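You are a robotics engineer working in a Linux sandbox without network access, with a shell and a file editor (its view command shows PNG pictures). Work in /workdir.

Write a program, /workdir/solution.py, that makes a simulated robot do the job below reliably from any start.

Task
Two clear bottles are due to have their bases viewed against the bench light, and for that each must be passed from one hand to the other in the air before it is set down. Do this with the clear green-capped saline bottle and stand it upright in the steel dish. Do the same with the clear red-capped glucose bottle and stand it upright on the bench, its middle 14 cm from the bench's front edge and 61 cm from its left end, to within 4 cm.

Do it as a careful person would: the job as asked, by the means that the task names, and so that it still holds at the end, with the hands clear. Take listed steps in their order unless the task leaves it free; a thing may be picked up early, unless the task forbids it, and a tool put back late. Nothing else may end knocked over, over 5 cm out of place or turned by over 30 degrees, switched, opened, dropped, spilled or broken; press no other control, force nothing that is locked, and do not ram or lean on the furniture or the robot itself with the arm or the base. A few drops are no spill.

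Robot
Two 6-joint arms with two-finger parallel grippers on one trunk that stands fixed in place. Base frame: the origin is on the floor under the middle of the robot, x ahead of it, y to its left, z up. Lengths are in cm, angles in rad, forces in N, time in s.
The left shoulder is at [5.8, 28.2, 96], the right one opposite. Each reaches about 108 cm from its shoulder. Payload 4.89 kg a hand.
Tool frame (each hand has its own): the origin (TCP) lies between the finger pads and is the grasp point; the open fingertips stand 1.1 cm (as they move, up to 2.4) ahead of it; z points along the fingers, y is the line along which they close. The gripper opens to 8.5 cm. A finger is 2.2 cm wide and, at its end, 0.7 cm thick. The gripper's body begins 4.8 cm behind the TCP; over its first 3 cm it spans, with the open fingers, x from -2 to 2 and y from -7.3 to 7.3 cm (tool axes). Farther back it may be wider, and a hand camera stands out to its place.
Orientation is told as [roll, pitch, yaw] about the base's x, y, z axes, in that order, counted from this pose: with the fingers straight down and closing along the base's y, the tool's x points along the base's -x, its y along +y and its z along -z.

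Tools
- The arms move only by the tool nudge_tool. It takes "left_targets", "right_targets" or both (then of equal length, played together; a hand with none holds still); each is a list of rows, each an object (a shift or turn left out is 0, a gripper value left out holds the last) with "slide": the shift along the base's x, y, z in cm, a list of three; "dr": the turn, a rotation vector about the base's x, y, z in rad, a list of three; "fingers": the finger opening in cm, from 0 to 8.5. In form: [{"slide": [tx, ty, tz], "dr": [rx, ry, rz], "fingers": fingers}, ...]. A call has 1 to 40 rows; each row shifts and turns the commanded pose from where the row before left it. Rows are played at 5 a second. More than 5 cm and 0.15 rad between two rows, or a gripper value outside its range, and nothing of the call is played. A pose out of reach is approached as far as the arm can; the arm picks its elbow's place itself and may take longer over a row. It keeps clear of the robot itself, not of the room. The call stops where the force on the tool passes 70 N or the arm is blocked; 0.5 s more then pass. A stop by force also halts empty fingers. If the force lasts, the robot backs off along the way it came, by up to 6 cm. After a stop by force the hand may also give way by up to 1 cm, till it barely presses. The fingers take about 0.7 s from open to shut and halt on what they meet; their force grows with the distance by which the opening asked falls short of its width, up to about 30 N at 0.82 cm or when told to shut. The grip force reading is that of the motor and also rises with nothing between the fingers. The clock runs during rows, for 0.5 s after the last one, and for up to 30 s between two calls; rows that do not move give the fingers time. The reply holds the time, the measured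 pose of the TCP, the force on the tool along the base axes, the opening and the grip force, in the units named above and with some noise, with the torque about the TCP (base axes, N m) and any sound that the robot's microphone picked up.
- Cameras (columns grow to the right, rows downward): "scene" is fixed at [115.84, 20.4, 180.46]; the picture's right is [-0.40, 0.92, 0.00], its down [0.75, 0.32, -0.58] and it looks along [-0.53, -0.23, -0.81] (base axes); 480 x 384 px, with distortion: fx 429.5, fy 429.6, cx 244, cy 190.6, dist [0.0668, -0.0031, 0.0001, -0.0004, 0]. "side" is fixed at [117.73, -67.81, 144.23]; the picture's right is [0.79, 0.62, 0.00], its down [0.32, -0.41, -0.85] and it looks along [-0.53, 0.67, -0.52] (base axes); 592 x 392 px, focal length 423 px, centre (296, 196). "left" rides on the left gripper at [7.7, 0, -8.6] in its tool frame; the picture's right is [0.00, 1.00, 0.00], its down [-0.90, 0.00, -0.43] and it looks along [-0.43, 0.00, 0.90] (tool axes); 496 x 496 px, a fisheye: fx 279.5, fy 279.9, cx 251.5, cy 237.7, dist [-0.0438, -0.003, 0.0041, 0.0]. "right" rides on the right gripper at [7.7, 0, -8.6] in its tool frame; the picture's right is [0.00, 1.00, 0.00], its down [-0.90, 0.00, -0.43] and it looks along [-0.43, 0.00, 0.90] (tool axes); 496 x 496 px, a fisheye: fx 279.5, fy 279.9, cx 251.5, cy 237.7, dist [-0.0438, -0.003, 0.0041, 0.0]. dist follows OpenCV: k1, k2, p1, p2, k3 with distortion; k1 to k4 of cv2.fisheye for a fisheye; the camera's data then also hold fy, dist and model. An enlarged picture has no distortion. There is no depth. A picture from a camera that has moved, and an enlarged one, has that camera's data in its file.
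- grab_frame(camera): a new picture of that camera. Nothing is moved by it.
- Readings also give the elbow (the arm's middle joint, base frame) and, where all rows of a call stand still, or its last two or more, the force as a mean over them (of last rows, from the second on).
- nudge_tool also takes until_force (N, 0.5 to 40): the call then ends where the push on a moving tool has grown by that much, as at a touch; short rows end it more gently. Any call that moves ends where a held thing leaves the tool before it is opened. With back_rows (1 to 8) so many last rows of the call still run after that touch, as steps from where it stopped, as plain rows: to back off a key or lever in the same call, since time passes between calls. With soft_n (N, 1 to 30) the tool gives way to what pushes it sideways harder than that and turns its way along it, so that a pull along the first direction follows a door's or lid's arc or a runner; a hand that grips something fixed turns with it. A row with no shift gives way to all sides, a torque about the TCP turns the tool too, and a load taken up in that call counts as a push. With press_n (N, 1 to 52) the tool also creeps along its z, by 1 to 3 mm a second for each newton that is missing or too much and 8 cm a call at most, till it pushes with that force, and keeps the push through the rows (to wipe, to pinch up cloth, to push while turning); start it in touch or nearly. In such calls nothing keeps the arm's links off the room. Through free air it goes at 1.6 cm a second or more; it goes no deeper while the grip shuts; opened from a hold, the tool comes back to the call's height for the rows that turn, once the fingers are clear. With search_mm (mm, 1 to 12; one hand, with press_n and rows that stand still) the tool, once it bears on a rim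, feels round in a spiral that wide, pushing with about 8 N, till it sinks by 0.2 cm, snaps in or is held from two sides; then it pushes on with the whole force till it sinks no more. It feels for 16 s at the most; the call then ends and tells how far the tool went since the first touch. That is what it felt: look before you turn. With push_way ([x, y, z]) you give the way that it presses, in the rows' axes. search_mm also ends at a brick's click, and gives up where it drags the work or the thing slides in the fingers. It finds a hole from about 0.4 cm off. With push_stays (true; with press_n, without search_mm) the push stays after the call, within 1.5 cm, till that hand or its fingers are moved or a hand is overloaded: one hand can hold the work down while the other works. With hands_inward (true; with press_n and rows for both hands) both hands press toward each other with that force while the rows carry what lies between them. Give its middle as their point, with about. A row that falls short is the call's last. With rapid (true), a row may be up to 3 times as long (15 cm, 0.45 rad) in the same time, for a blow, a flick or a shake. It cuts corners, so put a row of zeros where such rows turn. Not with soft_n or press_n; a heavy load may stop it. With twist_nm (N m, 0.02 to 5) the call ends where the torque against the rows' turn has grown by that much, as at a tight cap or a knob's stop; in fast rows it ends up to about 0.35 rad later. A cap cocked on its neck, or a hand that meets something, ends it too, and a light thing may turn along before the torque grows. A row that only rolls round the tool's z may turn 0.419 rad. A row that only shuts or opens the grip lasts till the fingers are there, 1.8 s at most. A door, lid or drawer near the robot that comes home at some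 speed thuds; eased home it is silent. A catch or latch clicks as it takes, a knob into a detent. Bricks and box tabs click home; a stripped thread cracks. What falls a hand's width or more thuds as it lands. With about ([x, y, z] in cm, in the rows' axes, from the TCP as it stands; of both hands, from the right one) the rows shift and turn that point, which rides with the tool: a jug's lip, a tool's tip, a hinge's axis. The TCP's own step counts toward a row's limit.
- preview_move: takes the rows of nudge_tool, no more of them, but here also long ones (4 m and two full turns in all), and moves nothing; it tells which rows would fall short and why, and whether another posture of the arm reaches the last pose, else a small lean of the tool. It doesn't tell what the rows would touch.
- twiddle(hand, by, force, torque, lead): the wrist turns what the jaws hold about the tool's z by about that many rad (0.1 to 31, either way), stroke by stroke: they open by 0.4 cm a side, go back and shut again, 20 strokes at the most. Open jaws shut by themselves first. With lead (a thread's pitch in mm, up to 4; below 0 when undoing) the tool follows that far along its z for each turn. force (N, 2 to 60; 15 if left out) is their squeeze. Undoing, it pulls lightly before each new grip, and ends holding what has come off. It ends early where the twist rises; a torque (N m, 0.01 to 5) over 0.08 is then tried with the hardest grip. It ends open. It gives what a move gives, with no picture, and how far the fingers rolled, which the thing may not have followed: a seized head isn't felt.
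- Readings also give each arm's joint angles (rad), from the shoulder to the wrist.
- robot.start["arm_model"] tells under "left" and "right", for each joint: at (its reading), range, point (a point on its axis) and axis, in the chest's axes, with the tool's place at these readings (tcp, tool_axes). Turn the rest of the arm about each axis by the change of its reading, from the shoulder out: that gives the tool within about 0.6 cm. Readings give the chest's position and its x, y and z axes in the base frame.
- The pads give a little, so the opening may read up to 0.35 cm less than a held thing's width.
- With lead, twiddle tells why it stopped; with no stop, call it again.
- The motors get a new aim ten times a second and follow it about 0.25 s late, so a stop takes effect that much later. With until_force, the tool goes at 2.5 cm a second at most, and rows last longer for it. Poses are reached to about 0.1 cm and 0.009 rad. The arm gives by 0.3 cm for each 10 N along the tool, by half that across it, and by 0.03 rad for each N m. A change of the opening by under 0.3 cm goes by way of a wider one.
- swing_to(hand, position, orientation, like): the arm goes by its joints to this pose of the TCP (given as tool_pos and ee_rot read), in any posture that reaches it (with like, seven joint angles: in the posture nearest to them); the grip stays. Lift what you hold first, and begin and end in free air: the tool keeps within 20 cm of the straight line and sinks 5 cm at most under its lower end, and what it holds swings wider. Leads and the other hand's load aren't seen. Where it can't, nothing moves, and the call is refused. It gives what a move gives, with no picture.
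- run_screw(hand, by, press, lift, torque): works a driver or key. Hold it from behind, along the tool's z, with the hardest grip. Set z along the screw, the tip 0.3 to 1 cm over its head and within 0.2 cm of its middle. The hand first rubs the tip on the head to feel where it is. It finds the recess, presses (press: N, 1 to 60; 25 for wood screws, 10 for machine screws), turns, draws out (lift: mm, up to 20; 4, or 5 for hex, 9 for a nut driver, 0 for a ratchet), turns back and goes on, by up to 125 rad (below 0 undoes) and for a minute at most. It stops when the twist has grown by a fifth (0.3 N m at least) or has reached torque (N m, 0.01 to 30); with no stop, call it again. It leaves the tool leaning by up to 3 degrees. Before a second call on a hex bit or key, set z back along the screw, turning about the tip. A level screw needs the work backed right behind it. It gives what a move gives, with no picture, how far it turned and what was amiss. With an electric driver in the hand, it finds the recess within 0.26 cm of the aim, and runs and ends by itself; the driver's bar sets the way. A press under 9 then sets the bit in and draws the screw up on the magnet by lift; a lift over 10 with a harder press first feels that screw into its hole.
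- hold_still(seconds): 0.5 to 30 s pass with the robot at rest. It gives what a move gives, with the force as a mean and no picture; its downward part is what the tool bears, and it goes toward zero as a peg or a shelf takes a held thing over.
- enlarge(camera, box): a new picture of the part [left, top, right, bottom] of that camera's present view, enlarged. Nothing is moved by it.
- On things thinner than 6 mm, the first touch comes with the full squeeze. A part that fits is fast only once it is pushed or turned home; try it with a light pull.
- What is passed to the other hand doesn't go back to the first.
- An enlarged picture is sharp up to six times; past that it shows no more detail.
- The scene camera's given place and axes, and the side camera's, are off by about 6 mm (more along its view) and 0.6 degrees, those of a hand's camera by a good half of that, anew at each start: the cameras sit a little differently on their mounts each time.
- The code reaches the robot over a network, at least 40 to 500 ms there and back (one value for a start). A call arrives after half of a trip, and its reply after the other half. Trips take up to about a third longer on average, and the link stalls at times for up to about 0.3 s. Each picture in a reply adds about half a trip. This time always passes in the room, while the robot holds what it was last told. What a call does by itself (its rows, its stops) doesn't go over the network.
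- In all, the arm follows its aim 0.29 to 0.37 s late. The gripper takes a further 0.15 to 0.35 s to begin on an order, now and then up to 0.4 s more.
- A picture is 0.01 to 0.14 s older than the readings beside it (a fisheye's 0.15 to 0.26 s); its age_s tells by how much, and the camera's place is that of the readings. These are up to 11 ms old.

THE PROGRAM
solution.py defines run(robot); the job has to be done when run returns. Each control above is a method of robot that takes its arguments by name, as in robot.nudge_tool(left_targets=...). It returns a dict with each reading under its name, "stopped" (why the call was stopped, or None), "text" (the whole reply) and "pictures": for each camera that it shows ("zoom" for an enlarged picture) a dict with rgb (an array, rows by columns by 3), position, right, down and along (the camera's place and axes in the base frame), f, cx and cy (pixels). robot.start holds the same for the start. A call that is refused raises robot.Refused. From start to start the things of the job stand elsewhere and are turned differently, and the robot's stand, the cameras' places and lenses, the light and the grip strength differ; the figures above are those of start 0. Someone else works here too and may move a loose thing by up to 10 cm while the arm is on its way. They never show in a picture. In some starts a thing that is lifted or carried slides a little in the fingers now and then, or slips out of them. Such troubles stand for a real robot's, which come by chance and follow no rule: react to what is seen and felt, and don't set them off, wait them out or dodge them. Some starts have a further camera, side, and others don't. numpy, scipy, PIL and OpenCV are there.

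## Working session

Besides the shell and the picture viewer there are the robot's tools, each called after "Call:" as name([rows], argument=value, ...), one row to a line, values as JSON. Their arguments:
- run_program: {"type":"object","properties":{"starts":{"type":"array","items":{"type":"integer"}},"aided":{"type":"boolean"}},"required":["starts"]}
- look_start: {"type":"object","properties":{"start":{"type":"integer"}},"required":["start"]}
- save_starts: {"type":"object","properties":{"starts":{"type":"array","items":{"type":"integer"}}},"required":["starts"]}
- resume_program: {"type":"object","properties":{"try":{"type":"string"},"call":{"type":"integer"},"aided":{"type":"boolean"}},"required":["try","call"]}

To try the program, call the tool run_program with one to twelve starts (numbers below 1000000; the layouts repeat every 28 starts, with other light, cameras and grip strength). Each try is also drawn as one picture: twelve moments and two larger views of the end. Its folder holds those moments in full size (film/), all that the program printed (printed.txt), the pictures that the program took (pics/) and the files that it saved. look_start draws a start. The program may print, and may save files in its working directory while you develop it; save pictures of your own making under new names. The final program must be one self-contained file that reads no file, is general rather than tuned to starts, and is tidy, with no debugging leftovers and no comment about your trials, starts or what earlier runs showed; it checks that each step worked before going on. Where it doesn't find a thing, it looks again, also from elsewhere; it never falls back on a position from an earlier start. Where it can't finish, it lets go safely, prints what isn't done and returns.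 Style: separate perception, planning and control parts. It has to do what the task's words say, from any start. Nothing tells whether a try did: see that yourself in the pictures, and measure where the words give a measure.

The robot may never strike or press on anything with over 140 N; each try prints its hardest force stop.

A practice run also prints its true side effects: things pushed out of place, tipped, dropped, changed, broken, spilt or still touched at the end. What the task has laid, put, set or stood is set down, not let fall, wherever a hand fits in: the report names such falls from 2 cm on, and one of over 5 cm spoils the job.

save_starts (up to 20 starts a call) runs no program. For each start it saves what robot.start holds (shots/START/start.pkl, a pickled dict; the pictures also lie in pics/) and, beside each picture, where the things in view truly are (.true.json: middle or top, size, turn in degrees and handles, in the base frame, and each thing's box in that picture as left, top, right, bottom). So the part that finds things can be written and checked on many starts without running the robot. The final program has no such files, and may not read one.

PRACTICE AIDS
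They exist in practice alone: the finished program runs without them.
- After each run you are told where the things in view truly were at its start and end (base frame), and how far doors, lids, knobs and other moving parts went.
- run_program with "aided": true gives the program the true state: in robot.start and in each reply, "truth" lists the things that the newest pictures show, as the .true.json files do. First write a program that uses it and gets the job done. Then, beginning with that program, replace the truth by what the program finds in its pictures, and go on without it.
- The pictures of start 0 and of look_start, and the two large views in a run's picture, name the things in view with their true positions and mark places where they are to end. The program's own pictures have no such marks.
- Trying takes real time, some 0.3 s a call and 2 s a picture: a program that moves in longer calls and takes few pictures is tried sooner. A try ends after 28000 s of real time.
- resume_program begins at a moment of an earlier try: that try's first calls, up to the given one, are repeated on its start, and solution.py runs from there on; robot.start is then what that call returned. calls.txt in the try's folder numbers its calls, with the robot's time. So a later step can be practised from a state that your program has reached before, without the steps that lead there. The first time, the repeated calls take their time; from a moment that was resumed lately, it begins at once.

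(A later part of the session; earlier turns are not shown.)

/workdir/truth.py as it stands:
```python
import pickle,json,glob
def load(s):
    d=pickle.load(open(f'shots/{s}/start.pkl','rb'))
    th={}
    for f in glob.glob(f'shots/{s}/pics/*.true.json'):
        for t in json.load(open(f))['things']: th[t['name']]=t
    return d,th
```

```bash
mkdir -p /workdir/dev; cd /workdir; mv truth.py dev/; cat > dev/base.py <<'E'
import numpy as np, cv2
from scipy.spatial.transform import Rotation as Rot
from scipy.optimize import least_squares
R0=np.diag([-1.,1,-1])
def rpy2R(r): return Rot.from_euler('xyz',r).as_matrix()@R0
def R2rpy(R): return Rot.from_matrix(R@R0).as_euler('xyz')
def side_R(az,tilt):
    z=np.array([np.cos(az)*np.cos(tilt),np.sin(az)*np.cos(tilt),-np.sin(tilt)])
    y=np.array([np.sin(az),-np.cos(az),0]); return np.column_stack([np.cross(y,z),y,z])
def down_R(yaw,pitch=0): return rpy2R([0,pitch,yaw])
class Kin:
    def __init__(s,m,chest=(0,0,96)):
        s.at=np.array(m['at']);s.rng=np.array(m['range']);s.pt=np.array(m['point'])+chest;s.ax=np.array(m['axis'])
        s.tcp=np.array(m['tcp'])+chest;s.R=Rot.from_matrix(np.array(m['tool_axes']).T).as_matrix()
    def fk(s,q):
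        R=np.eye(3);t=np.zeros(3);pts=[]
        for i in range(7):
            pts.append(R@s.pt[i]+t)
            Ri=Rot.from_rotvec(s.ax[i]*(q[i]-s.at[i])).as_matrix()
            t=t+R@(s.pt[i]-Ri@s.pt[i]);R=R@Ri
        return R@s.tcp+t,R@s.R,np.array(pts)
    def ik(s,p,R,q0):
        idx=[0,1,3,4,5,6]
        def f(x):
            q=np.zeros(7);q[idx]=x;pp,RR,_=s.fk(q)
            return np.r_[pp-p,20*Rot.from_matrix(RR@R.T).as_rotvec()]
        r=least_squares(f,np.array(q0,float)[idx]);q=np.zeros(7);q[idx]=r.x
        return q,np.abs(r.fun).max()
class Cam:
    def __init__(s,d):
        s.d=d;s.rgb=d.get('rgb');s.p=np.array(d['position'],float);s.R=np.array([d['right'],d['down'],d['along']],float)
        s.f=np.array([d['f'],d.get('fy',d['f'])]);s.c=np.array([d['cx'],d['cy']]);s.k=np.array(d.get('dist',[0]*5),float);s.fish=d.get('model')=='fisheye'
        s.K=np.array([[s.f[0],0,s.c[0]],[0,s.f[1],s.c[1]],[0,0,1]])
    def proj(s,P):
        v=(np.asarray(P,float)-s.p)@s.R.T
        if s.fish:
            r=np.hypot(v[...,0],v[...,1])+1e-9;t=np.arctan2(r,v[...,2]);k=s.k;t2=t*t
            u=v[...,:2]*(t*(1+t2*(k[0]+t2*(k[1]+t2*(k[2]+t2*k[3]))))/r)[...,None]
        else:
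            u=v[...,:2]/v[...,2:];r2=(u*u).sum(-1);k=s.k;x,y=u[...,0],u[...,1];g=1+r2*(k[0]+r2*(k[1]+r2*k[4]))
            u=np.stack([x*g+2*k[2]*x*y+k[3]*(r2+2*x*x),y*g+k[2]*(r2+2*y*y)+2*k[3]*x*y],-1)
        return u*s.f+s.c
    def ray(s,uv):
        uv=np.asarray(uv,float);sh=uv.shape[:-1];a=uv.reshape(-1,1,2)
        n=(cv2.fisheye.undistortPoints(a,s.K,s.k) if s.fish else cv2.undistortPoints(a,s.K,s.k)).reshape(-1,2)
        d=np.c_[n,np.ones(len(n))]@s.R;d/=np.linalg.norm(d,axis=1)[:,None];return d.reshape(*sh,3)
    def onz(s,uv,z):
        d=s.ray(uv);return s.p+d*((z-s.p[2])/d[...,2:])
def tri(cams,uvs):
    A=np.zeros((3,3));b=np.zeros(3)
    for c,u in zip(cams,uvs):
        d=c.ray(u);M=np.eye(3)-np.outer(d,d);A+=M;b+=M@c.p
    return np.linalg.solve(A,b)
class Ctl:
    def __init__(s,robot): s.r=robot;s.st=robot.start
    def pose(s,h): return np.array(s.st[h+'_tool_pos']),rpy2R(s.st[h+'_ee_rot'])
    def call(s,name,**k):
        o=getattr(s.r,name)(**k)
        if 'left_tool_pos' in o: s.st=o
        if o.get('stopped'): print('STOP',name,o['stopped'])
        return o
    def rows(s,h,p,R=None,step=3,n=None):
        p0,Rc=s.pose(h);R=Rc if R is None else R
        d=np.array(p)-p0;w=Rot.from_matrix(R@Rc.T).as_rotvec()
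        n=n or int(max(1,np.ceil(np.linalg.norm(d)/step),np.ceil(np.linalg.norm(w)/0.12)))
        return [{'slide':(d/n).tolist(),'dr':(w/n).tolist()} for _ in range(n)]
    def move(s,h,p,R=None,step=3,**k):
        rows=s.rows(h,p,R,step)
        for i in range(0,len(rows),40): o=s.call('nudge_tool',**{h+'_targets':rows[i:i+40]},**k)
        return o
    def grip(s,h,w,n=5): return s.call('nudge_tool',**{h+'_targets':[{'fingers':w}]*n})
    def swing(s,h,p,R,like): return s.call('swing_to',hand=h,position=list(map(float,p)),orientation=R2rpy(R).tolist(),like=list(map(float,like)))
E
cd dev; sed -i "s#shots/#/workdir/shots/#g" truth.py; python3 -c "
from base import *; from truth import *
np.set_printoptions(precision=2,suppress=True)
d,th=load(0)
K={h:Kin(d['arm_model'][h]) for h in ('left','right')}
for h,sg in (('left',1),('right',-1)):
  for p,az in [((55,20*sg,115),0),((75,0,98),-20*sg),((75,0,98),-50*sg),((80,34*sg,98),0),((68,0,98),0),((70,47*sg,98),0),((70,47*sg,98),30*sg),((85,-15*sg,98),-30*sg)]:
    q,e=K[h].ik(np.array(p),side_R(np.radians(az),np.radians(15)),[0,0,0,1.9,0.3,-1.57,0]);print(h,p,az,q,round(e,3),K[h].fk(q)[2][[3,4,5,6]].round(0).tolist())
for s in range(40):
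    d,th=load(s); print(d['left_tool_pos'],d['right_tool_pos'],d['left_ee_rot'],d['right_ee_rot'])
" | head -36
```

```text
left (55, 20, 115) 0 [ 0.3  -0.11  0.    1.87 -0.09 -1.86  0.08] 0.0 [[1.0, 43.0, 138.0], [38.0, 31.0, 131.0], [34.0, 19.0, 131.0], [41.0, 20.0, 119.0]]
left (75, 0, 98) -20 [ 0.39  0.6   0.    1.43  0.19 -1.61  0.01] 0.0 [[28.0, 32.0, 131.0], [60.0, 19.0, 114.0], [55.0, 7.0, 114.0], [62.0, 5.0, 102.0]]
left (75, 0, 98) -50 [ 0.19  0.64  0.    1.37  0.1  -0.92 -0.21] 0.0 [[31.0, 37.0, 130.0], [66.0, 30.0, 114.0], [63.0, 17.0, 114.0], [66.0, 11.0, 102.0]]
left (80, 34, 98) 0 [-0.11  0.45  0.    1.66  0.28 -1.47 -0.03] 0.0 [[25.0, 43.0, 134.0], [58.0, 47.0, 114.0], [59.0, 34.0, 114.0], [66.0, 34.0, 102.0]]
left (68, 0, 98) 0 [ 0.59  0.59  0.    1.45  0.15 -2.14  0.17] 0.0 [[25.0, 28.0, 131.0], [54.0, 9.0, 114.0], [47.0, -2.0, 114.0], [54.0, -0.0, 102.0]]
left (70, 47, 98) 0 [-0.46  0.24  0.    1.97  0.35 -1.13 -0.13] 0.0 [[15.0, 46.0, 137.0], [44.0, 60.0, 114.0], [49.0, 48.0, 114.0], [56.0, 47.0, 102.0]]
left (70, 47, 98) 30 [-0.16  0.31  0.    1.88  0.34 -1.93  0.1 ] 0.0 [[19.0, 43.0, 136.0], [51.0, 48.0, 114.0], [52.0, 36.0, 114.0], [58.0, 40.0, 102.0]]
left (85, -15, 98) -30 [ 0.48  1.04  0.    0.63 -0.17 -1.52 -0.01] 0.0 [[38.0, 25.0, 118.0], [73.0, 7.0, 114.0], [67.0, -5.0, 114.0], [73.0, -8.0, 102.0]]
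right (55, -20, 115) 0 [ 0.3  -0.11  0.    1.87 -0.09 -1.86  0.08] 0.0 [[1.0, -43.0, 138.0], [38.0, -31.0, 131.0], [34.0, -19.0, 131.0], [41.0, -20.0, 119.0]]
right (75, 0, 98) 20 [ 0.39  0.6   0.    1.43  0.19 -1.61  0.01] 0.0 [[28.0, -32.0, 131.0], [60.0, -19.0, 114.0], [55.0, -7.0, 114.0], [62.0, -5.0, 102.0]]
right (75, 0, 98) 50 [ 0.19  0.64  0.    1.37  0.1  -0.92 -0.21] 0.0 [[31.0, -37.0, 130.0], [66.0, -30.0, 114.0], [63.0, -17.0, 114.0], [66.0, -11.0, 102.0]]
right (80, -34, 98) 0 [-0.11  0.45  0.    1.66  0.28 -1.47 -0.03] 0.0 [[25.0, -43.0, 134.0], [58.0, -47.0, 114.0], [59.0, -34.0, 114.0], [66.0, -34.0, 102.0]]
right (68, 0, 98) 0 [ 0.59  0.59  0.    1.45  0.15 -2.14  0.17] 0.0 [[25.0, -28.0, 131.0], [54.0, -9.0, 114.0], [47.0, 2.0, 114.0], [54.0, 0.0, 102.0]]
right (70, -47, 98) 0 [-0.46  0.24  0.    1.97  0.35 -1.13 -0.13] 0.0 [[15.0, -46.0, 137.0], [44.0, -60.0, 114.0], [49.0, -48.0, 114.0], [56.0, -47.0, 102.0]]
right (70, -47, 98) -30 [-0.16  0.31  0.    1.88  0.34 -1.93  0.1 ] 0.0 [[19.0, -43.0, 136.0], [51.0, -48.0, 114.0], [52.0, -36.0, 114.0], [58.0, -40.0, 102.0]]
right (85, 15, 98) 30 [ 0.48  1.04  0.    0.63 -0.17 -1.52 -0.01] 0.0 [[38.0, -25.0, 118.0], [73.0, -7.0, 114.0], [67.0, 4.0, 114.0], [73.0, 8.0, 102.0]]
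[57.57, 27.78, 117.59] [51.82, -21.39, 116.38] [0.0, 0.0, 0.0] [0.0, 0.0, 0.0]
[43.44, 19.05, 123.83] [50.64, -24.05, 120.23] [0.0, 0.0, 0.0] [0.0, 0.0, 0.0]
[53.14, 17.81, 118.25] [54.75, -24.76, 114.89] [0.0, 0.0, 0.0] [0.0, 0.0, 0.0]
[58.05, 25.86, 116.58] [45.89, -12.09, 117.39] [0.0, 0.0, 0.0] [0.0, -0.002, 0.0]
[53.16, 17.81, 114.31] [45.12, -14.68, 122.1] [0.0, 0.0, 0.0] [0.0, -0.002, 0.0]
[52.55, 19.51, 114.3] [43.84, -18.18, 124.42] [0.0, 0.0, 0.0] [0.0, -0.002, 0.0]
[49.05, 27.15, 114.17] [61.45, -31.95, 114.63] [0.0, 0.0, 0.0] [0.0, 0.0, 0.0]
[49.87, 25.58, 120.33] [44.01, -17.76, 122.88] [0.0, 0.0, 0.0] [0.0, -0.002, 0.0]
[57.31, 24.27, 115.78] [53.39, -17.11, 119.01] [0.0, 0.0, 0.0] [0.0, 0.0, 0.0]
[50.88, 23.53, 115.75] [54.21, -14.28, 116.01] [0.0, 0.0, 0.0] [0.0, 0.0, 0.0]
[49.48, 26.32, 116.81] [51.3, -22.55, 120.62] [0.0, 0.0, 0.0] [0.0, 0.0, 0.0]
[48.42, 28.28, 118.47] [42.67, -20.65, 124.11] [0.0, 0.0, 0.0] [0.0, 0.0, -0.001]
[48.67, 27.77, 119.06] [49.79, -25.71, 122.93] [0.0, 0.0, 0.0] [0.0, 0.0, 0.0]
[52.21, 20.36, 115.34] [50.16, -25.02, 123.22] [0.0, 0.0, 0.0] [0.0, 0.0, 0.0]
[43.38, 19.16, 122.69] [50.0, -25.37, 114.72] [0.0, 0.0, 0.0] [0.0, 0.0, 0.0]
[51.51, 22.08, 119.51] [53.08, -18.02, 118.95] [0.0, 0.0, 0.0] [0.0, 0.0, 0.0]
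[47.97, 28.99, 123.86] [44.48, -16.5, 122.88] [0.0, 0.0, 0.0] [0.0, -0.002, 0.0]
[43.65, 18.53, 122.33] [43.48, -19.02, 124.18] [0.0, 0.0, 0.0] [0.0, -0.002, 0.0]
[51.03, 23.25, 121.92] [45.44, -13.62, 121.21] [0.0, 0.0, 0.0] [0.0, -0.002, 0.0]
[50.6, 24.14, 121.79] [53.32, -17.29, 117.16] [0.0, 0.0, 0.0] [0.0, 0.0, 0.0]
```

```bash
cd /workdir; cat > dev/e1.py <<'E'
import pickle,os
def run(robot):
    C=Ctl(robot);print(os.getcwd())
    pics={}
    def snap(name,cam):
        o=robot.grab_frame(camera=cam);pics[name]=o['pictures'][cam]
        return o
    T={t['name']:t for t in robot.start['truth']}
    g=np.array(T['saline bottle']['centre']);r=np.array(T['glucose bottle']['centre']);d=np.array(T['steel dish']['centre'])
    o=C.move('left',[g[0],g[1]+10,128],down_R(0));print(o['text']);print({k:type(v) for k,v in o.items()},o['pictures'].keys())
    o=snap('l1','left');print(o['text'],o.keys())
    C.move('left',[80,60,135],down_R(0));snap('l2','left')
    C.move('left',[80,70,135],down_R(np.pi/2));snap('l3','left')
    C.move('left',[62,45,130],down_R(0))
    o=C.swing('right',[58,-20,112],side_R(0,np.radians(25)),[0.3,-0.11,0,1.87,-0.09,-1.86,0.08]);print(o['text'])
    snap('r1','right');snap('s1','side');snap('s2','scene')
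    C.move('right',[55,-25,112],side_R(-0.5,np.radians(10)));snap('r2','right')
    R=side_R(np.radians(20),np.radians(15))
    C.move('right',g+[0,0,1]-R[:,2]*16,R);snap('r3','right')
    o=robot.enlarge(camera='right',box=[170,120,330,400]);pics['z']=o['pictures']['zoom'];print(o['text'],{k:v for k,v in pics['z'].items() if k!='rgb'})
    C.move('right',g+[0,0,1]-R[:,2]*8,R);snap('r4','right')
    C.move('right',g+[0,0,0],R);snap('r5','right');snap('s3','side')
    o=C.grip('right',0);print(o['text']);snap('r6','right')
    o=C.move('right',g+[0,0,6],R);print(o['text']);snap('r7','right')
    o=C.call('hold_still',seconds=1);print(o['text'])
    o=robot.enlarge(camera='side',box=[260,90,400,250]);pics['z2']=o['pictures']['zoom']
    o=C.move('right',g+[0,0,-1],R,step=0.5,until_force=4);print(o['text'])
    o=C.grip('right',8.5);print(o['text'])
    C.move('right',g+[0,0,1]-R[:,2]*16,R)
    pickle.dump(pics,open('pics.pkl','wb'))
E
cat dev/base.py dev/e1.py > solution.py
```

```text
(no output)
```

Call:
run_program(starts=[0], aided=true)

```text
start 0: the program ran to its end; ended at 36 s after 30 calls; force stops 0; side effects: none; picture: runs/004_start0/film.png
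truly, at the start (base frame, cm): saline bottle middle [75.5, -4.8, 98.0], turned 142.0 degrees; steel dish middle [79.3, -25.6, 91.0], turned -175.0 degrees; glucose bottle middle [77.6, 15.8, 98.0], turned 180.0 degrees; steel bench top [108.5, 4.5, 90.0], turned -90.0 degrees
truly, at the end (base frame, cm): saline bottle middle [75.5, -4.9, 98.0], turned 141.0 degrees; steel dish middle [79.3, -25.6, 91.0], turned -175.0 degrees; glucose bottle middle [77.6, 15.8, 98.0], turned 180.0 degrees; steel bench top [108.5, 4.5, 90.0], turned -90.0 degrees; right bench drawer middle [83.6, -20.3, 77.2], slid to 0.0 (shut 0.0, open 40.0); wetted cefazolin vial middle [95.5, -8.0, 93.2], turned -102.0 degrees; wetted ampicillin vial middle [95.5, -13.0, 93.2], turned -100.0 degrees; blue vial rack middle [98.0, -13.0, 91.0], turned -90.0 degrees; wetted vancomycin vial middle [100.5, -8.0, 93.2], turned -74.0 degrees; wetted meropenem vial middle [100.5, -13.0, 93.2], turned -110.0 degrees
truly, parts that move: right bench drawer slides from 0 (shut) to 400 (open) mm: 0 at the start, 0 to 0 on the way, 0 at the end
34, 1.569, -0.293]
left_elbow: [14.59, 43.92, 137.59]
right_tool_pos: [75.54, -4.83, 103.98]
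right_ee_rot: [-0.014, 1.307, -2.803]
right_contact_force: [0.5, 0.2, -5.1]
right_mean force: [-0.23, 0.12, -4.07]
right_wrist_torque: [-0.02, -0.02, 0.02]
right_gripper_width: 6.71
right_grip_force: 29.8
right_joint angles: [0.305, 0.489, 0.0, 1.436, 0.091, -1.524, -0.009]
right_elbow: [24.78, -35.27, 133.2]
chest position: [0.01, -0.01, 96.0]
chest axes: [[1.0, 0.0, -0.0001], [0.0, 1.0, 0.0], [0.0001, 0.0, 1.0]]
STOP nudge_tool stopped in row 14 (right hand): the force on the tool changed by as much as was asked; the commanded pose now lies on the row's line, as far along as the tool got
time: 31.8
left_tool_pos: [61.97, 44.96, 130.06]
left_ee_rot: [0.0, -0.004, 0.002]
left_contact_force: [-0.4, -0.3, 0.5]
left_wrist_torque: [0.01, 0.02, -0.01]
left_gripper_width: 8.51
left_grip_force: 0.1
left_joint angles: [-0.295, 0.209, 0.0, 0.922, 1.134, 1.569, -0.293]
left_elbow: [14.59, 43.92, 137.59]
right_tool_pos: [75.57, -4.78, 98.09]
right_ee_rot: [0.014, 1.309, -2.782]
right_contact_force: [-0.1, 0.3, -3.2]
right_wrist_torque: [0.05, 0.0, -0.01]
right_gripper_width: 6.71
right_grip_force: 29.8
right_joint angles: [0.311, 0.548, 0.0, 1.506, 0.222, -1.539, -0.012]
right_elbow: [26.79, -34.43, 132.3]
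right joints allow a turn about the tool's z of: [2.967, -2.967]
chest position: [0.01, -0.01, 96.0]
chest axes: [[1.0, 0.0, -0.0001], [0.0, 1.0, 0.0], [0.0001, 0.0, 1.0]]
stopped in row 14 (right hand): the force on the tool changed by as much as was asked; the commanded pose now lies on the row's line, as far along as the tool got
time: 34.2
left_tool_pos: [61.96, 44.96, 130.06]
left_ee_rot: [0.0, -0.004, 0.002]
left_contact_force: [-0.1, -0.1, -0.3]
left_mean force: [-0.06, 0.1, 0.01]
left_wrist_torque: [0.03, 0.03, -0.02]
left_gripper_width: 8.51
left_grip_force: 0.0
left_joint angles: [-0.295, 0.209, 0.0, 0.922, 1.134, 1.569, -0.293]
left_elbow: [14.59, 43.92, 137.59]
right_tool_pos: [75.47, -4.81, 98.07]
right_ee_rot: [0.016, 1.307, -2.782]
right_contact_force: [0.4, -0.8, 0.9]
right_mean force: [-0.08, -0.25, -0.63]
right_wrist_torque: [0.01, 0.02, 0.01]
right_gripper_width: 8.51
right_grip_force: 0.0
right_joint angles: [0.311, 0.546, 0.0, 1.51, 0.223, -1.539, -0.012]
right_elbow: [26.88, -34.6, 132.43]
right joints allow a turn about the tool's z of: [2.967, -2.967]
chest position: [-0.0, -0.01, 96.0]
chest axes: [[1.0, 0.0, 0.0], [0.0, 1.0, 0.0], [0.0, 0.0, 1.0]]
```

```bash
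cd /workdir; ls -R runs/004_start0 | head -90; head -120 runs/004_start0/printed.txt | cut -c1-420 | grep -v "^left_\|^chest"; cat runs/004_start0/calls.txt | cut -c1-150
```

```text
runs/004_start0:
calls.txt
film
film.png
pics
pics.pkl
printed.txt
solution.py

runs/004_start0/film:
00_0s.png
01_5s.png
02_5s.png
03_14s.png
04_14s.png
05_14s.png
06_20s.png
07_20s.png
08_26s.png
09_32s.png
10_32s.png
11_36s.png

runs/004_start0/pics:
000_left.json
000_left.png
000_right.json
000_right.png
000_scene.json
000_scene.png
000_side.json
000_side.png
002_left.json
002_left.png
005_left.json
005_left.png
007_left.json
007_left.png
011_right.json
011_right.png
012_side.json
012_side.png
013_scene.json
013_scene.png
015_right.json
015_right.png
017_right.json
017_right.png
018_zoom.json
018_zoom.png
021_right.json
021_right.png
023_right.json
023_right.png
024_side.json
024_side.png
026_right.json
026_right.png
029_right.json
029_right.png
031_zoom.json
031_zoom.png
/workdir/runs/004_start0
time: 2.7
left hand out of reach, approached as far as the arm can: row 9 (row 9: joint 3 at its end (1 is at the shoulder); short by 1.1 cm and 0.0 rad)
right_tool_pos: [51.82, -21.41, 116.38]
right_ee_rot: [0.0, 0.0, -0.002]
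right_contact_force: [0.2, 0.2, 0.1]
right_wrist_torque: [-0.02, -0.02, 0.02]
right_gripper_width: 8.52
right_grip_force: 0.1
right_joint angles: [0.152, -0.017, 0.0, 1.534, 1.517, 1.571, 0.152]
right_elbow: [5.08, -41.31, 138.29]
left joints allow a turn about the tool's z of: [3.316, -2.793]
{'stopped': <class 'NoneType'>, 'text': <class 'str'>, 'time': <class 'float'>, 'left_tool_pos': <class 'list'>, 'left_ee_rot': <class 'list'>, 'left_contact_force': <class 'list'>, 'left_wrist_torque': <class 'list'>, 'left_gripper_width': <class 'float'>, 'left_grip_force': <class 'float'>, 'left_joint angles': <class 'list'>, 'left_elbow': <class 'list'>, 'left hand out of reach, approached as far as the arm can':
taken dict_keys(['stopped', 'text', 'taken', 'truth', 'pictures'])
time: 13.8
right_tool_pos: [58.0, -20.02, 112.04]
right_ee_rot: [-0.01, 1.136, 3.135]
right_contact_force: [-1.1, -0.4, 0.2]
right_wrist_torque: [0.02, 0.01, 0.01]
right_gripper_width: 8.52
right_grip_force: 0.1
right_joint angles: [0.262, 0.01, 0.0, 1.745, -0.262, -1.805, 0.115]
right_elbow: [6.19, -40.93, 138.42]
1.52 times; it has an f, cx and cy of its own {'position': array([ 55.07, -12.18, 112.76]), 'right': array([ 0.3394, -0.9407,  0.0024]), 'down': array([-0.61  , -0.2219, -0.7607]), 'along': array([ 0.7161,  0.2567, -0.6491]), 'f': 426.1, 'cx': 250.7, 'cy': 199.2, 'age_s': 0.208}
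time: 25.0
right_tool_pos: [75.53, -4.81, 98.04]
right_ee_rot: [-0.014, 1.309, -2.801]
right_contact_force: [-0.4, -0.6, -0.8]
right_mean force: [-0.03, 0.01, 0.16]
right_wrist_torque: [0.01, -0.01, -0.01]
right_gripper_width: 6.71
right_grip_force: 29.6
right_joint angles: [0.305, 0.546, 0.0, 1.511, 0.223, -1.524, -0.009]
right_elbow: [26.85, -34.45, 132.22]
right joints allow a turn about the tool's z of: [2.967, -2.967]
time: 26.4
right_tool_pos: [75.54, -4.84, 103.96]
right_ee_rot: [-0.014, 1.307, -2.803]
right_contact_force: [-0.8, -0.8, -4.5]
right_wrist_torque: [-0.01, 0.01, 0.01]
right_gripper_width: 6.71
right_grip_force: 29.3
right_joint angles: [0.305, 0.489, 0.0, 1.435, 0.089, -1.524, -0.009]
right_elbow: [24.78, -35.27, 133.2]
right joints allow a turn about the tool's z of: [2.967, -2.967]
time: 28.1
right_tool_pos: [75.54, -4.83, 103.98]
right_ee_rot: [-0.014, 1.307, -2.803]
right_contact_force: [0.5, 0.2, -5.1]
right_mean force: [-0.23, 0.12, -4.07]
right_wrist_torque: [-0.02, -0.02, 0.02]
right_gripper_width: 6.71
right_grip_force: 29.8
right_joint angles: [0.305, 0.489, 0.0, 1.436, 0.091, -1.524, -0.009]
right_elbow: [24.78, -35.27, 133.2]
STOP nudge_tool stopped in row 14 (right hand): the force on the tool changed by as much as was asked; the commanded pose now lies on the row's line, as far along as the tool got
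time: 31.8
right_tool_pos: [75.57, -4.78, 98.09]
right_ee_rot: [0.014, 1.309, -2.782]
right_contact_force: [-0.1, 0.3, -3.2]
1 2.7 s nudge_tool
2 2.8 s grab_frame
3 5.2 s nudge_tool
4 5.3 s grab_frame
5 6.8 s nudge_tool
6 7.0 s grab_frame
7 9.0 s nudge_tool
8 13.8 s swing_to
9 13.9 s grab_frame
10 14.1 s grab_frame
11 14.4 s grab_frame
12 16.2 s nudge_tool
13 16.4 s grab_frame
14 18.8 s nudge_tool
15 18.9 s grab_frame
16 19.1 s enlarge
17 20.5 s nudge_tool
18 20.6 s grab_frame
19 22.3 s nudge_tool
20 22.4 s grab_frame
21 22.6 s grab_frame
22 25.0 s nudge_tool
23 25.1 s grab_frame
24 26.4 s nudge_tool
25 26.5 s grab_frame
26 28.1 s hold_still
27 28.3 s enlarge
28 31.8 s nudge_tool
29 34.2 s nudge_tool
30 36.2 s nudge_tool
```

View /workdir/runs/004_start0/film.png

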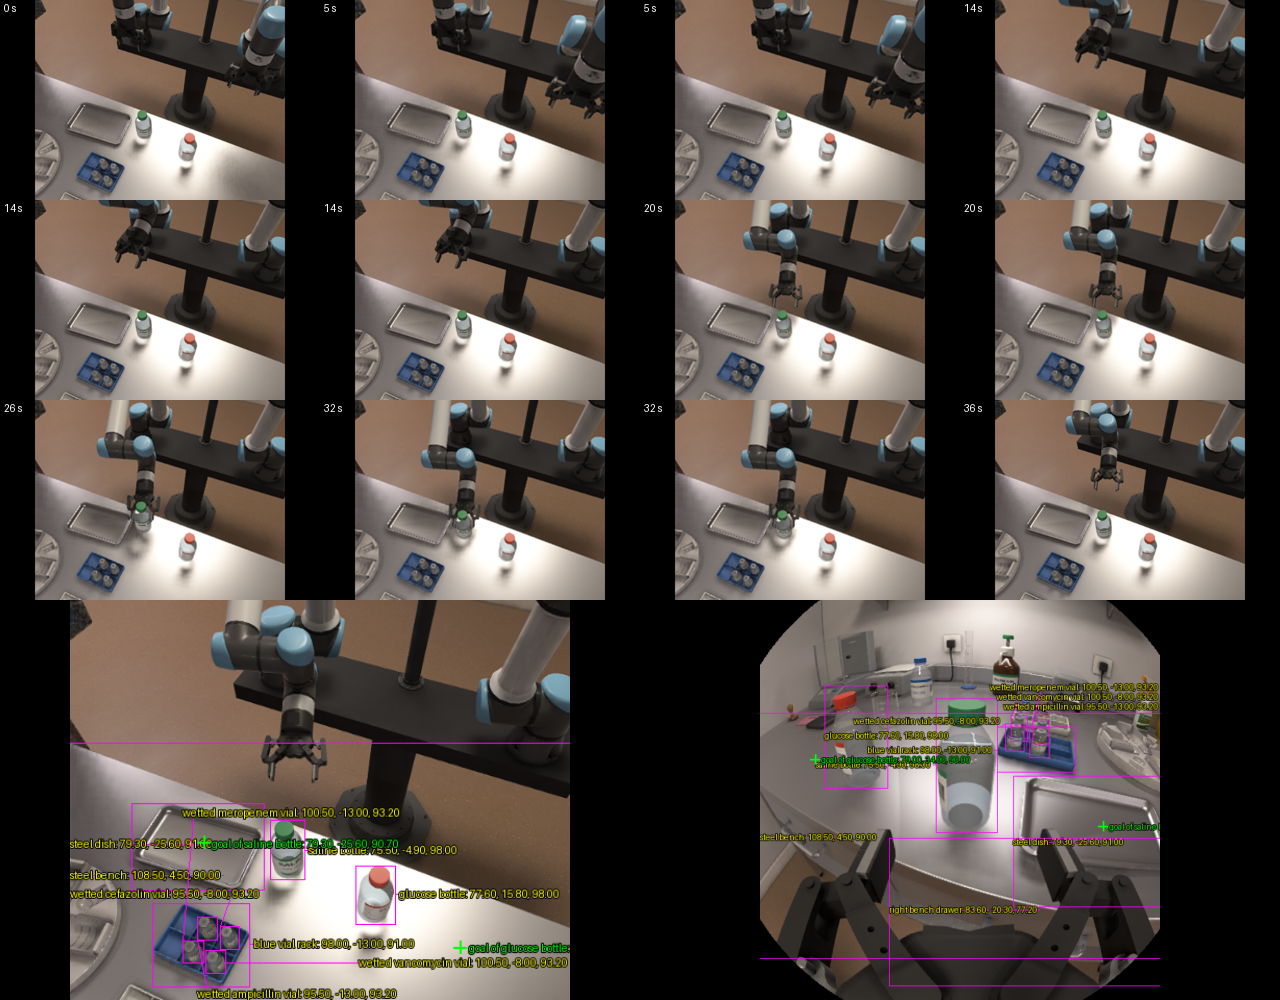

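```bash
cd /workdir; cat > dev/mont.py <<'E'
import cv2,numpy as np,sys,os
def mont(ims,out,cols=4,size=496,labels=None,bgr=False):
    T=[]
    for i,im in enumerate(ims):
        if isinstance(im,str): lab=os.path.basename(im); im=cv2.imread(im)
        else: lab=labels[i] if labels else str(i); im=im if bgr else np.ascontiguousarray(im[...,::-1])
        W,H=(size,size) if np.isscalar(size) else size
        k=min(W/im.shape[1],H/im.shape[0]); im=cv2.resize(im,None,fx=k,fy=k,interpolation=cv2.INTER_AREA if k<1 else cv2.INTER_CUBIC)[:H,:W]
        t=np.zeros((H,W,3),np.uint8);t[:im.shape[0],:im.shape[1]]=im
        cv2.putText(t,str(lab),(4,16),0,0.5,(0,255,255),1,cv2.LINE_AA);T.append(t)
    while len(T)%cols: T.append(np.zeros_like(T[0]))
    cv2.imwrite(out,np.vstack([np.hstack(T[i:i+cols]) for i in range(0,len(T),cols)]))
if __name__=='__main__': mont(sys.argv[4:],sys.argv[1],int(sys.argv[2]),int(sys.argv[3]))
E
cd runs/004_start0/pics; python3 ../../../dev/mont.py /workdir/pics/a.png 4 496 002_left.png 005_left.png 007_left.png 011_right.png 015_right.png 017_right.png 018_zoom.png 021_right.png 023_right.png 026_right.png 024_side.png 031_zoom.png
```

```text
(no output)
```

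View /workdir/pics/a.png

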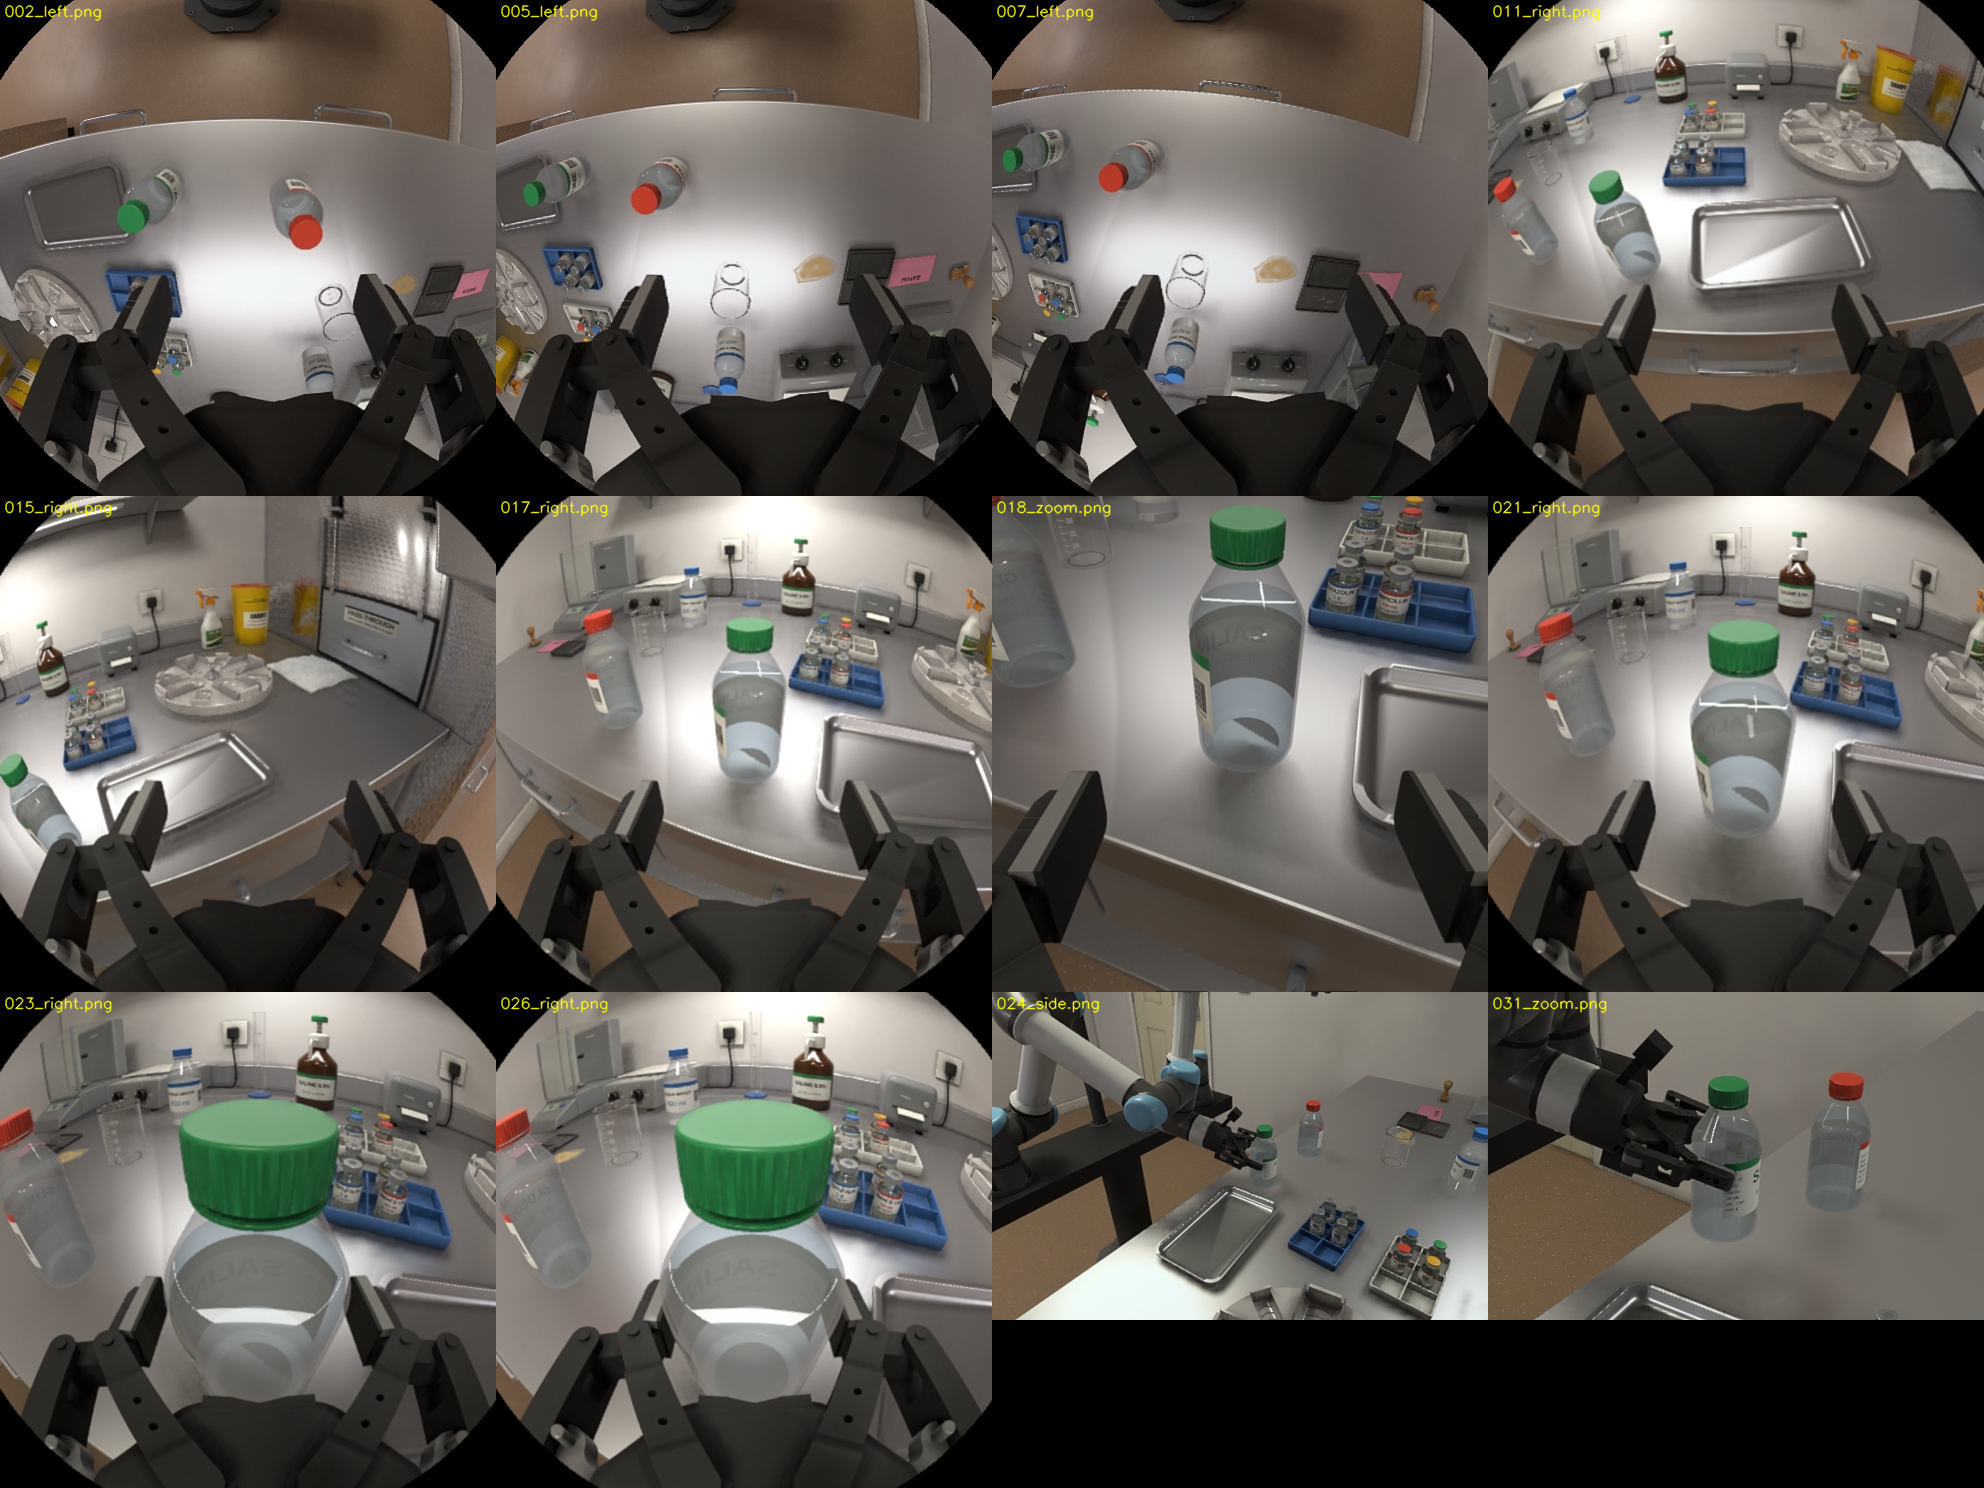

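```bash
cd /workdir/dev; python3 -c "
from base import *; from truth import *; from mont import mont
import pickle
np.set_printoptions(precision=2,suppress=True)
P=pickle.load(open('../runs/004_start0/pics.pkl','rb'))
def rect(c,o,ex,ey,w,h,res):
    u,v=np.meshgrid(np.arange(0,w,res),np.arange(0,h,res))
    uv=c.proj(np.array(o)+u[...,None]*np.array(ex)+v[...,None]*np.array(ey)).astype(np.float32)
    return cv2.remap(c.rgb,uv[...,0],uv[...,1],cv2.INTER_LINEAR)
c=Cam(P['z2']);g=np.array([75.54,-4.84,96.0]);v=g-c.p;v[2]=0;v/=np.linalg.norm(v);e=np.array([v[1],-v[0],0])
a=rect(c,g-e*10+[0,0,18],e,[0,0,-1],20,20,0.025)
for z in range(0,21): cv2.line(a,(0,z*40),(800,z*40),(255,255,0),1) if z%2==0 else 0; cv2.putText(a,str(18-z),(2,z*40),0,.5,(255,255,0))
c=Cam(P['l3']);b=rect(c,[20,140,0],[0,-1,0],[1,0,0],100,100,0.125)
print(c.p); print(c.onz([[1420-992,100.],[1415-992,130]],0))
c=Cam(P['l2']);print(c.p,c.onz([[915-496,100.],[915-496,60]],0))
mont([a,b],'../pics/a.png',2,800)
d,th=load(4);c=Cam(d['pictures']['side']);print(c.p)
for uv in [(965-592,0),(953-592,625-392),(1120-592,722-392),(1184-592,0),(978-592,593-392)]:
    r=c.ray(np.array(uv,float));print(uv,c.p+r*(55.0-c.p[0])/r[0])
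"
```

```text
[ 67.28  32.28 138.06]
[[ 35.09 127.16   0.  ]
 [ 53.79 127.38   0.  ]]
[ 66.9   29.62 137.67] [[ 49.85 120.93   0.  ]
 [ 25.3  121.09   0.  ]]
[   9.3  -109.54  159.8 ]
(373, 0) [ 55.   -57.97 155.04]
(361, 233) [ 55.   -58.13 123.69]
(528, 330) [ 55.   -85.05 124.07]
(592, 0) [ 55.   -84.47 156.58]
(386, 201) [ 55.   -62.68 130.44]
```

View /workdir/pics/a.png

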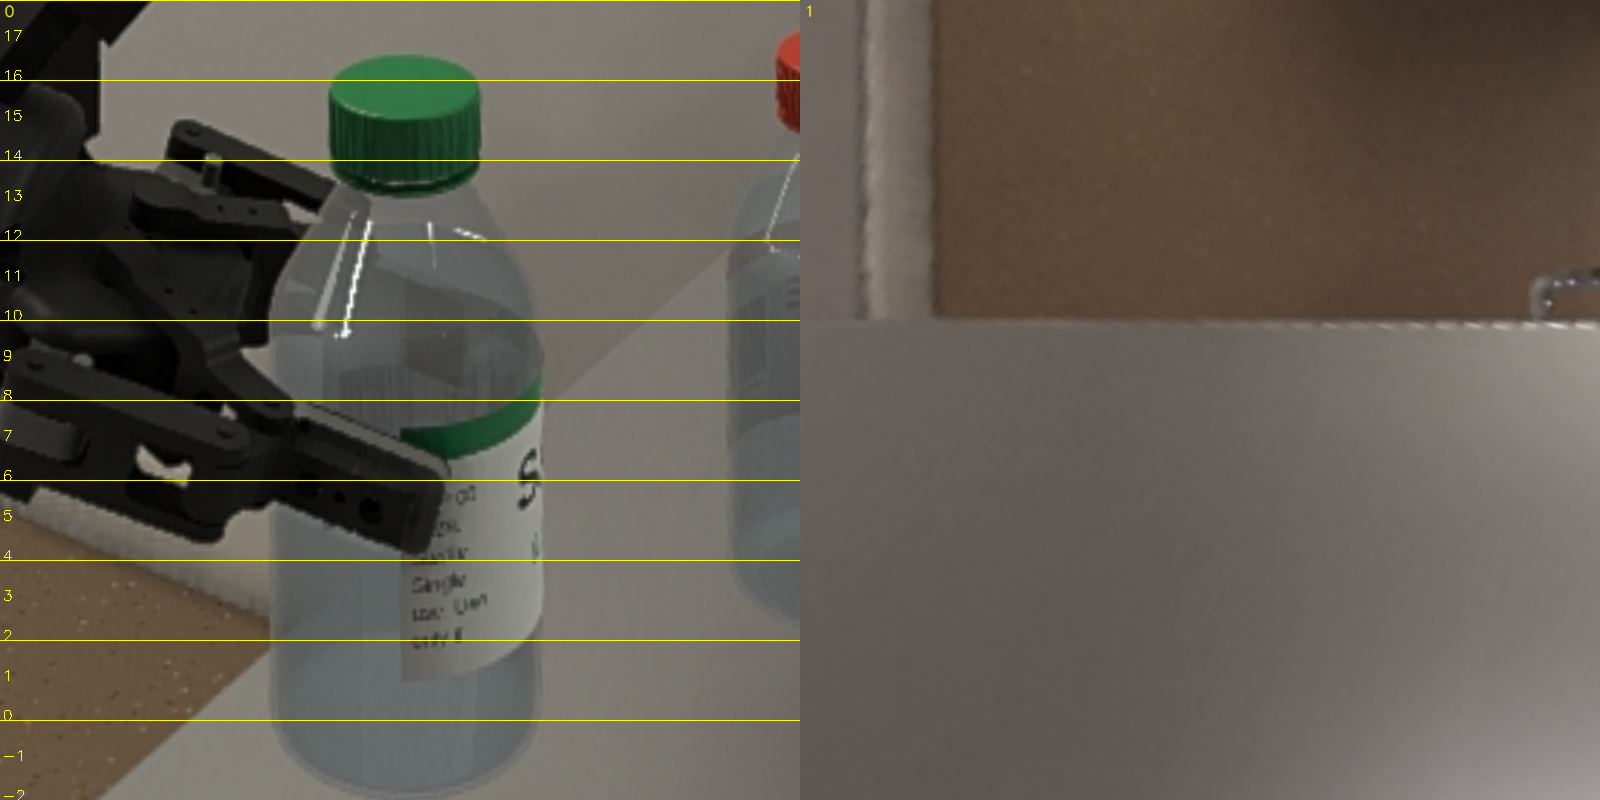

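```bash
cd /workdir; cat > dev/e2.py <<'E'
import pickle
np.set_printoptions(precision=2,suppress=True)
rad=np.radians
def run(robot):
    C=Ctl(robot);pics={}
    SG={'left':1,'right':-1}
    def look(cam='scene',name=None):
        o=robot.grab_frame(camera=cam);T={t['name']:t for t in o['truth']}
        pics[name or len(pics)]=(o['pictures'][cam],o['truth'],{k:v for k,v in C.st.items() if k not in('pictures','text')})
        return T
    def rel(h,nm,tag):
        T=look(h,f'{nm[:3]}_{tag}_{h}')
        if nm not in T: T=look()
        t=T[nm];p,R=C.pose(h)
        print(f"{C.st['time']:.1f} {tag} {h} rel",np.array(t['centre'])-p,'c',t['centre'],'tilt',t['tilt'],'w',C.st[h+'_gripper_width'],'F',C.st['left_contact_force'],C.st['right_contact_force'])
        return np.array(t['centre'])
    def mv(*a,**k):
        o=C.move(*a,**k)
        for l in o['text'].split('\n'):
            if 'reach' in l or 'sound' in l or 'heard' in l or 'short' in l: print('  >>',l[:300])
    T={t['name']:t for t in robot.start['truth']}
    bench=T['steel bench']['top'];front=bench[0]-43.5;left=bench[1]+90.5
    home=lambda h:(np.array([52,24*SG[h],114.]),side_R(0,rad(25)))
    mv('left',[50,36,122],down_R(0))
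    C.swing('right',*home('right'),[0.3,-0.11,0,1.87,-0.09,-1.86,0.08])
    C.swing('left',*home('left'),[0.3,-0.11,0,1.87,-0.09,-1.86,0.08])
    for nm,g,r in (('saline bottle','left','right'),('glucose bottle','right','left')):
        T=look(g);b=np.array(T[nm]['centre']);az=rad(-20*SG[g]);R=side_R(az,rad(20));u=np.array([np.cos(az),np.sin(az),0])
        mv(g,b-u*16+[0,0,5],R);b=rel(g,nm,'pre');mv(g,b-u*8+[0,0,1],R);b=rel(g,nm,'pre2')
        mv(g,b+[0,0,0.3],R,step=1.5);C.grip(g,0,2);rel(g,nm,'grip')
        mv(g,b+[0,0,9.3],R,step=1.5);rel(g,nm,'lift')
        H=np.array([front+13,bench[1]-12 if g=='left' else bench[1]+5,107.3])
        ag,ar=(rad(-55),rad(75)) if g=='left' else (rad(70),rad(-70))
        mv(g,H,side_R(ag,rad(20)),step=2);b=rel(g,nm,'at')
        R=side_R(ar,rad(15));u=np.array([np.cos(ar),np.sin(ar),0])
        mv(r,b-u*14+[0,0,0],R);rel(r,nm,'rpre');b=rel(g,nm,'at2')
        mv(r,b-u*9+[0,0,-4.1],R);rel(r,nm,'rpre2')
        mv(r,b+[0,0,-4.1],R,step=1.2,until_force=6);rel(r,nm,'rin');print(C.st['left_joint angles'],C.st['right_joint angles'])
        c=Cam(robot.start['pictures']['side']);uv=c.proj(b);robot.enlarge(camera='side',box=[int(uv[0]-70),int(uv[1]-55),int(uv[0]+70),int(uv[1]+55)])
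        C.grip(r,0,2);rel(r,nm,'both')
        C.grip(g,8.5,4);rel(r,nm,'rel')
        p,Rg=C.pose(g);mv(g,p-Rg[:,2]*12,Rg,step=2);rel(r,nm,'ret')
        mv(g,*home(g));b=rel(r,nm,'ghome');off=C.pose(r)[0]-b
        T=look()
        if r=='right':
            goal=np.array(T['steel dish']['centre'][:2]+[98.7]);az=rad(np.interp(goal[1],[-50,-20],[-40,0]))
        else: goal=np.array([front+14,left-61,98.]);az=0
        R=side_R(az,rad(15));mv(r,goal+[0,0,off[2]+5],R,step=2);b=rel(r,nm,'over')
        mv(r,goal+[0,0,off[2]-1],R,step=0.4,until_force=5);rel(r,nm,'down')
        C.grip(r,8.5,4);p,_=C.pose(r);mv(r,p-R[:,2]*12,R,step=2);rel(r,nm,'end');mv(r,*home(r))
    pickle.dump(pics,open('pics.pkl','wb'))
E
cat dev/base.py dev/e2.py > solution.py
```

```text
(no output)
```

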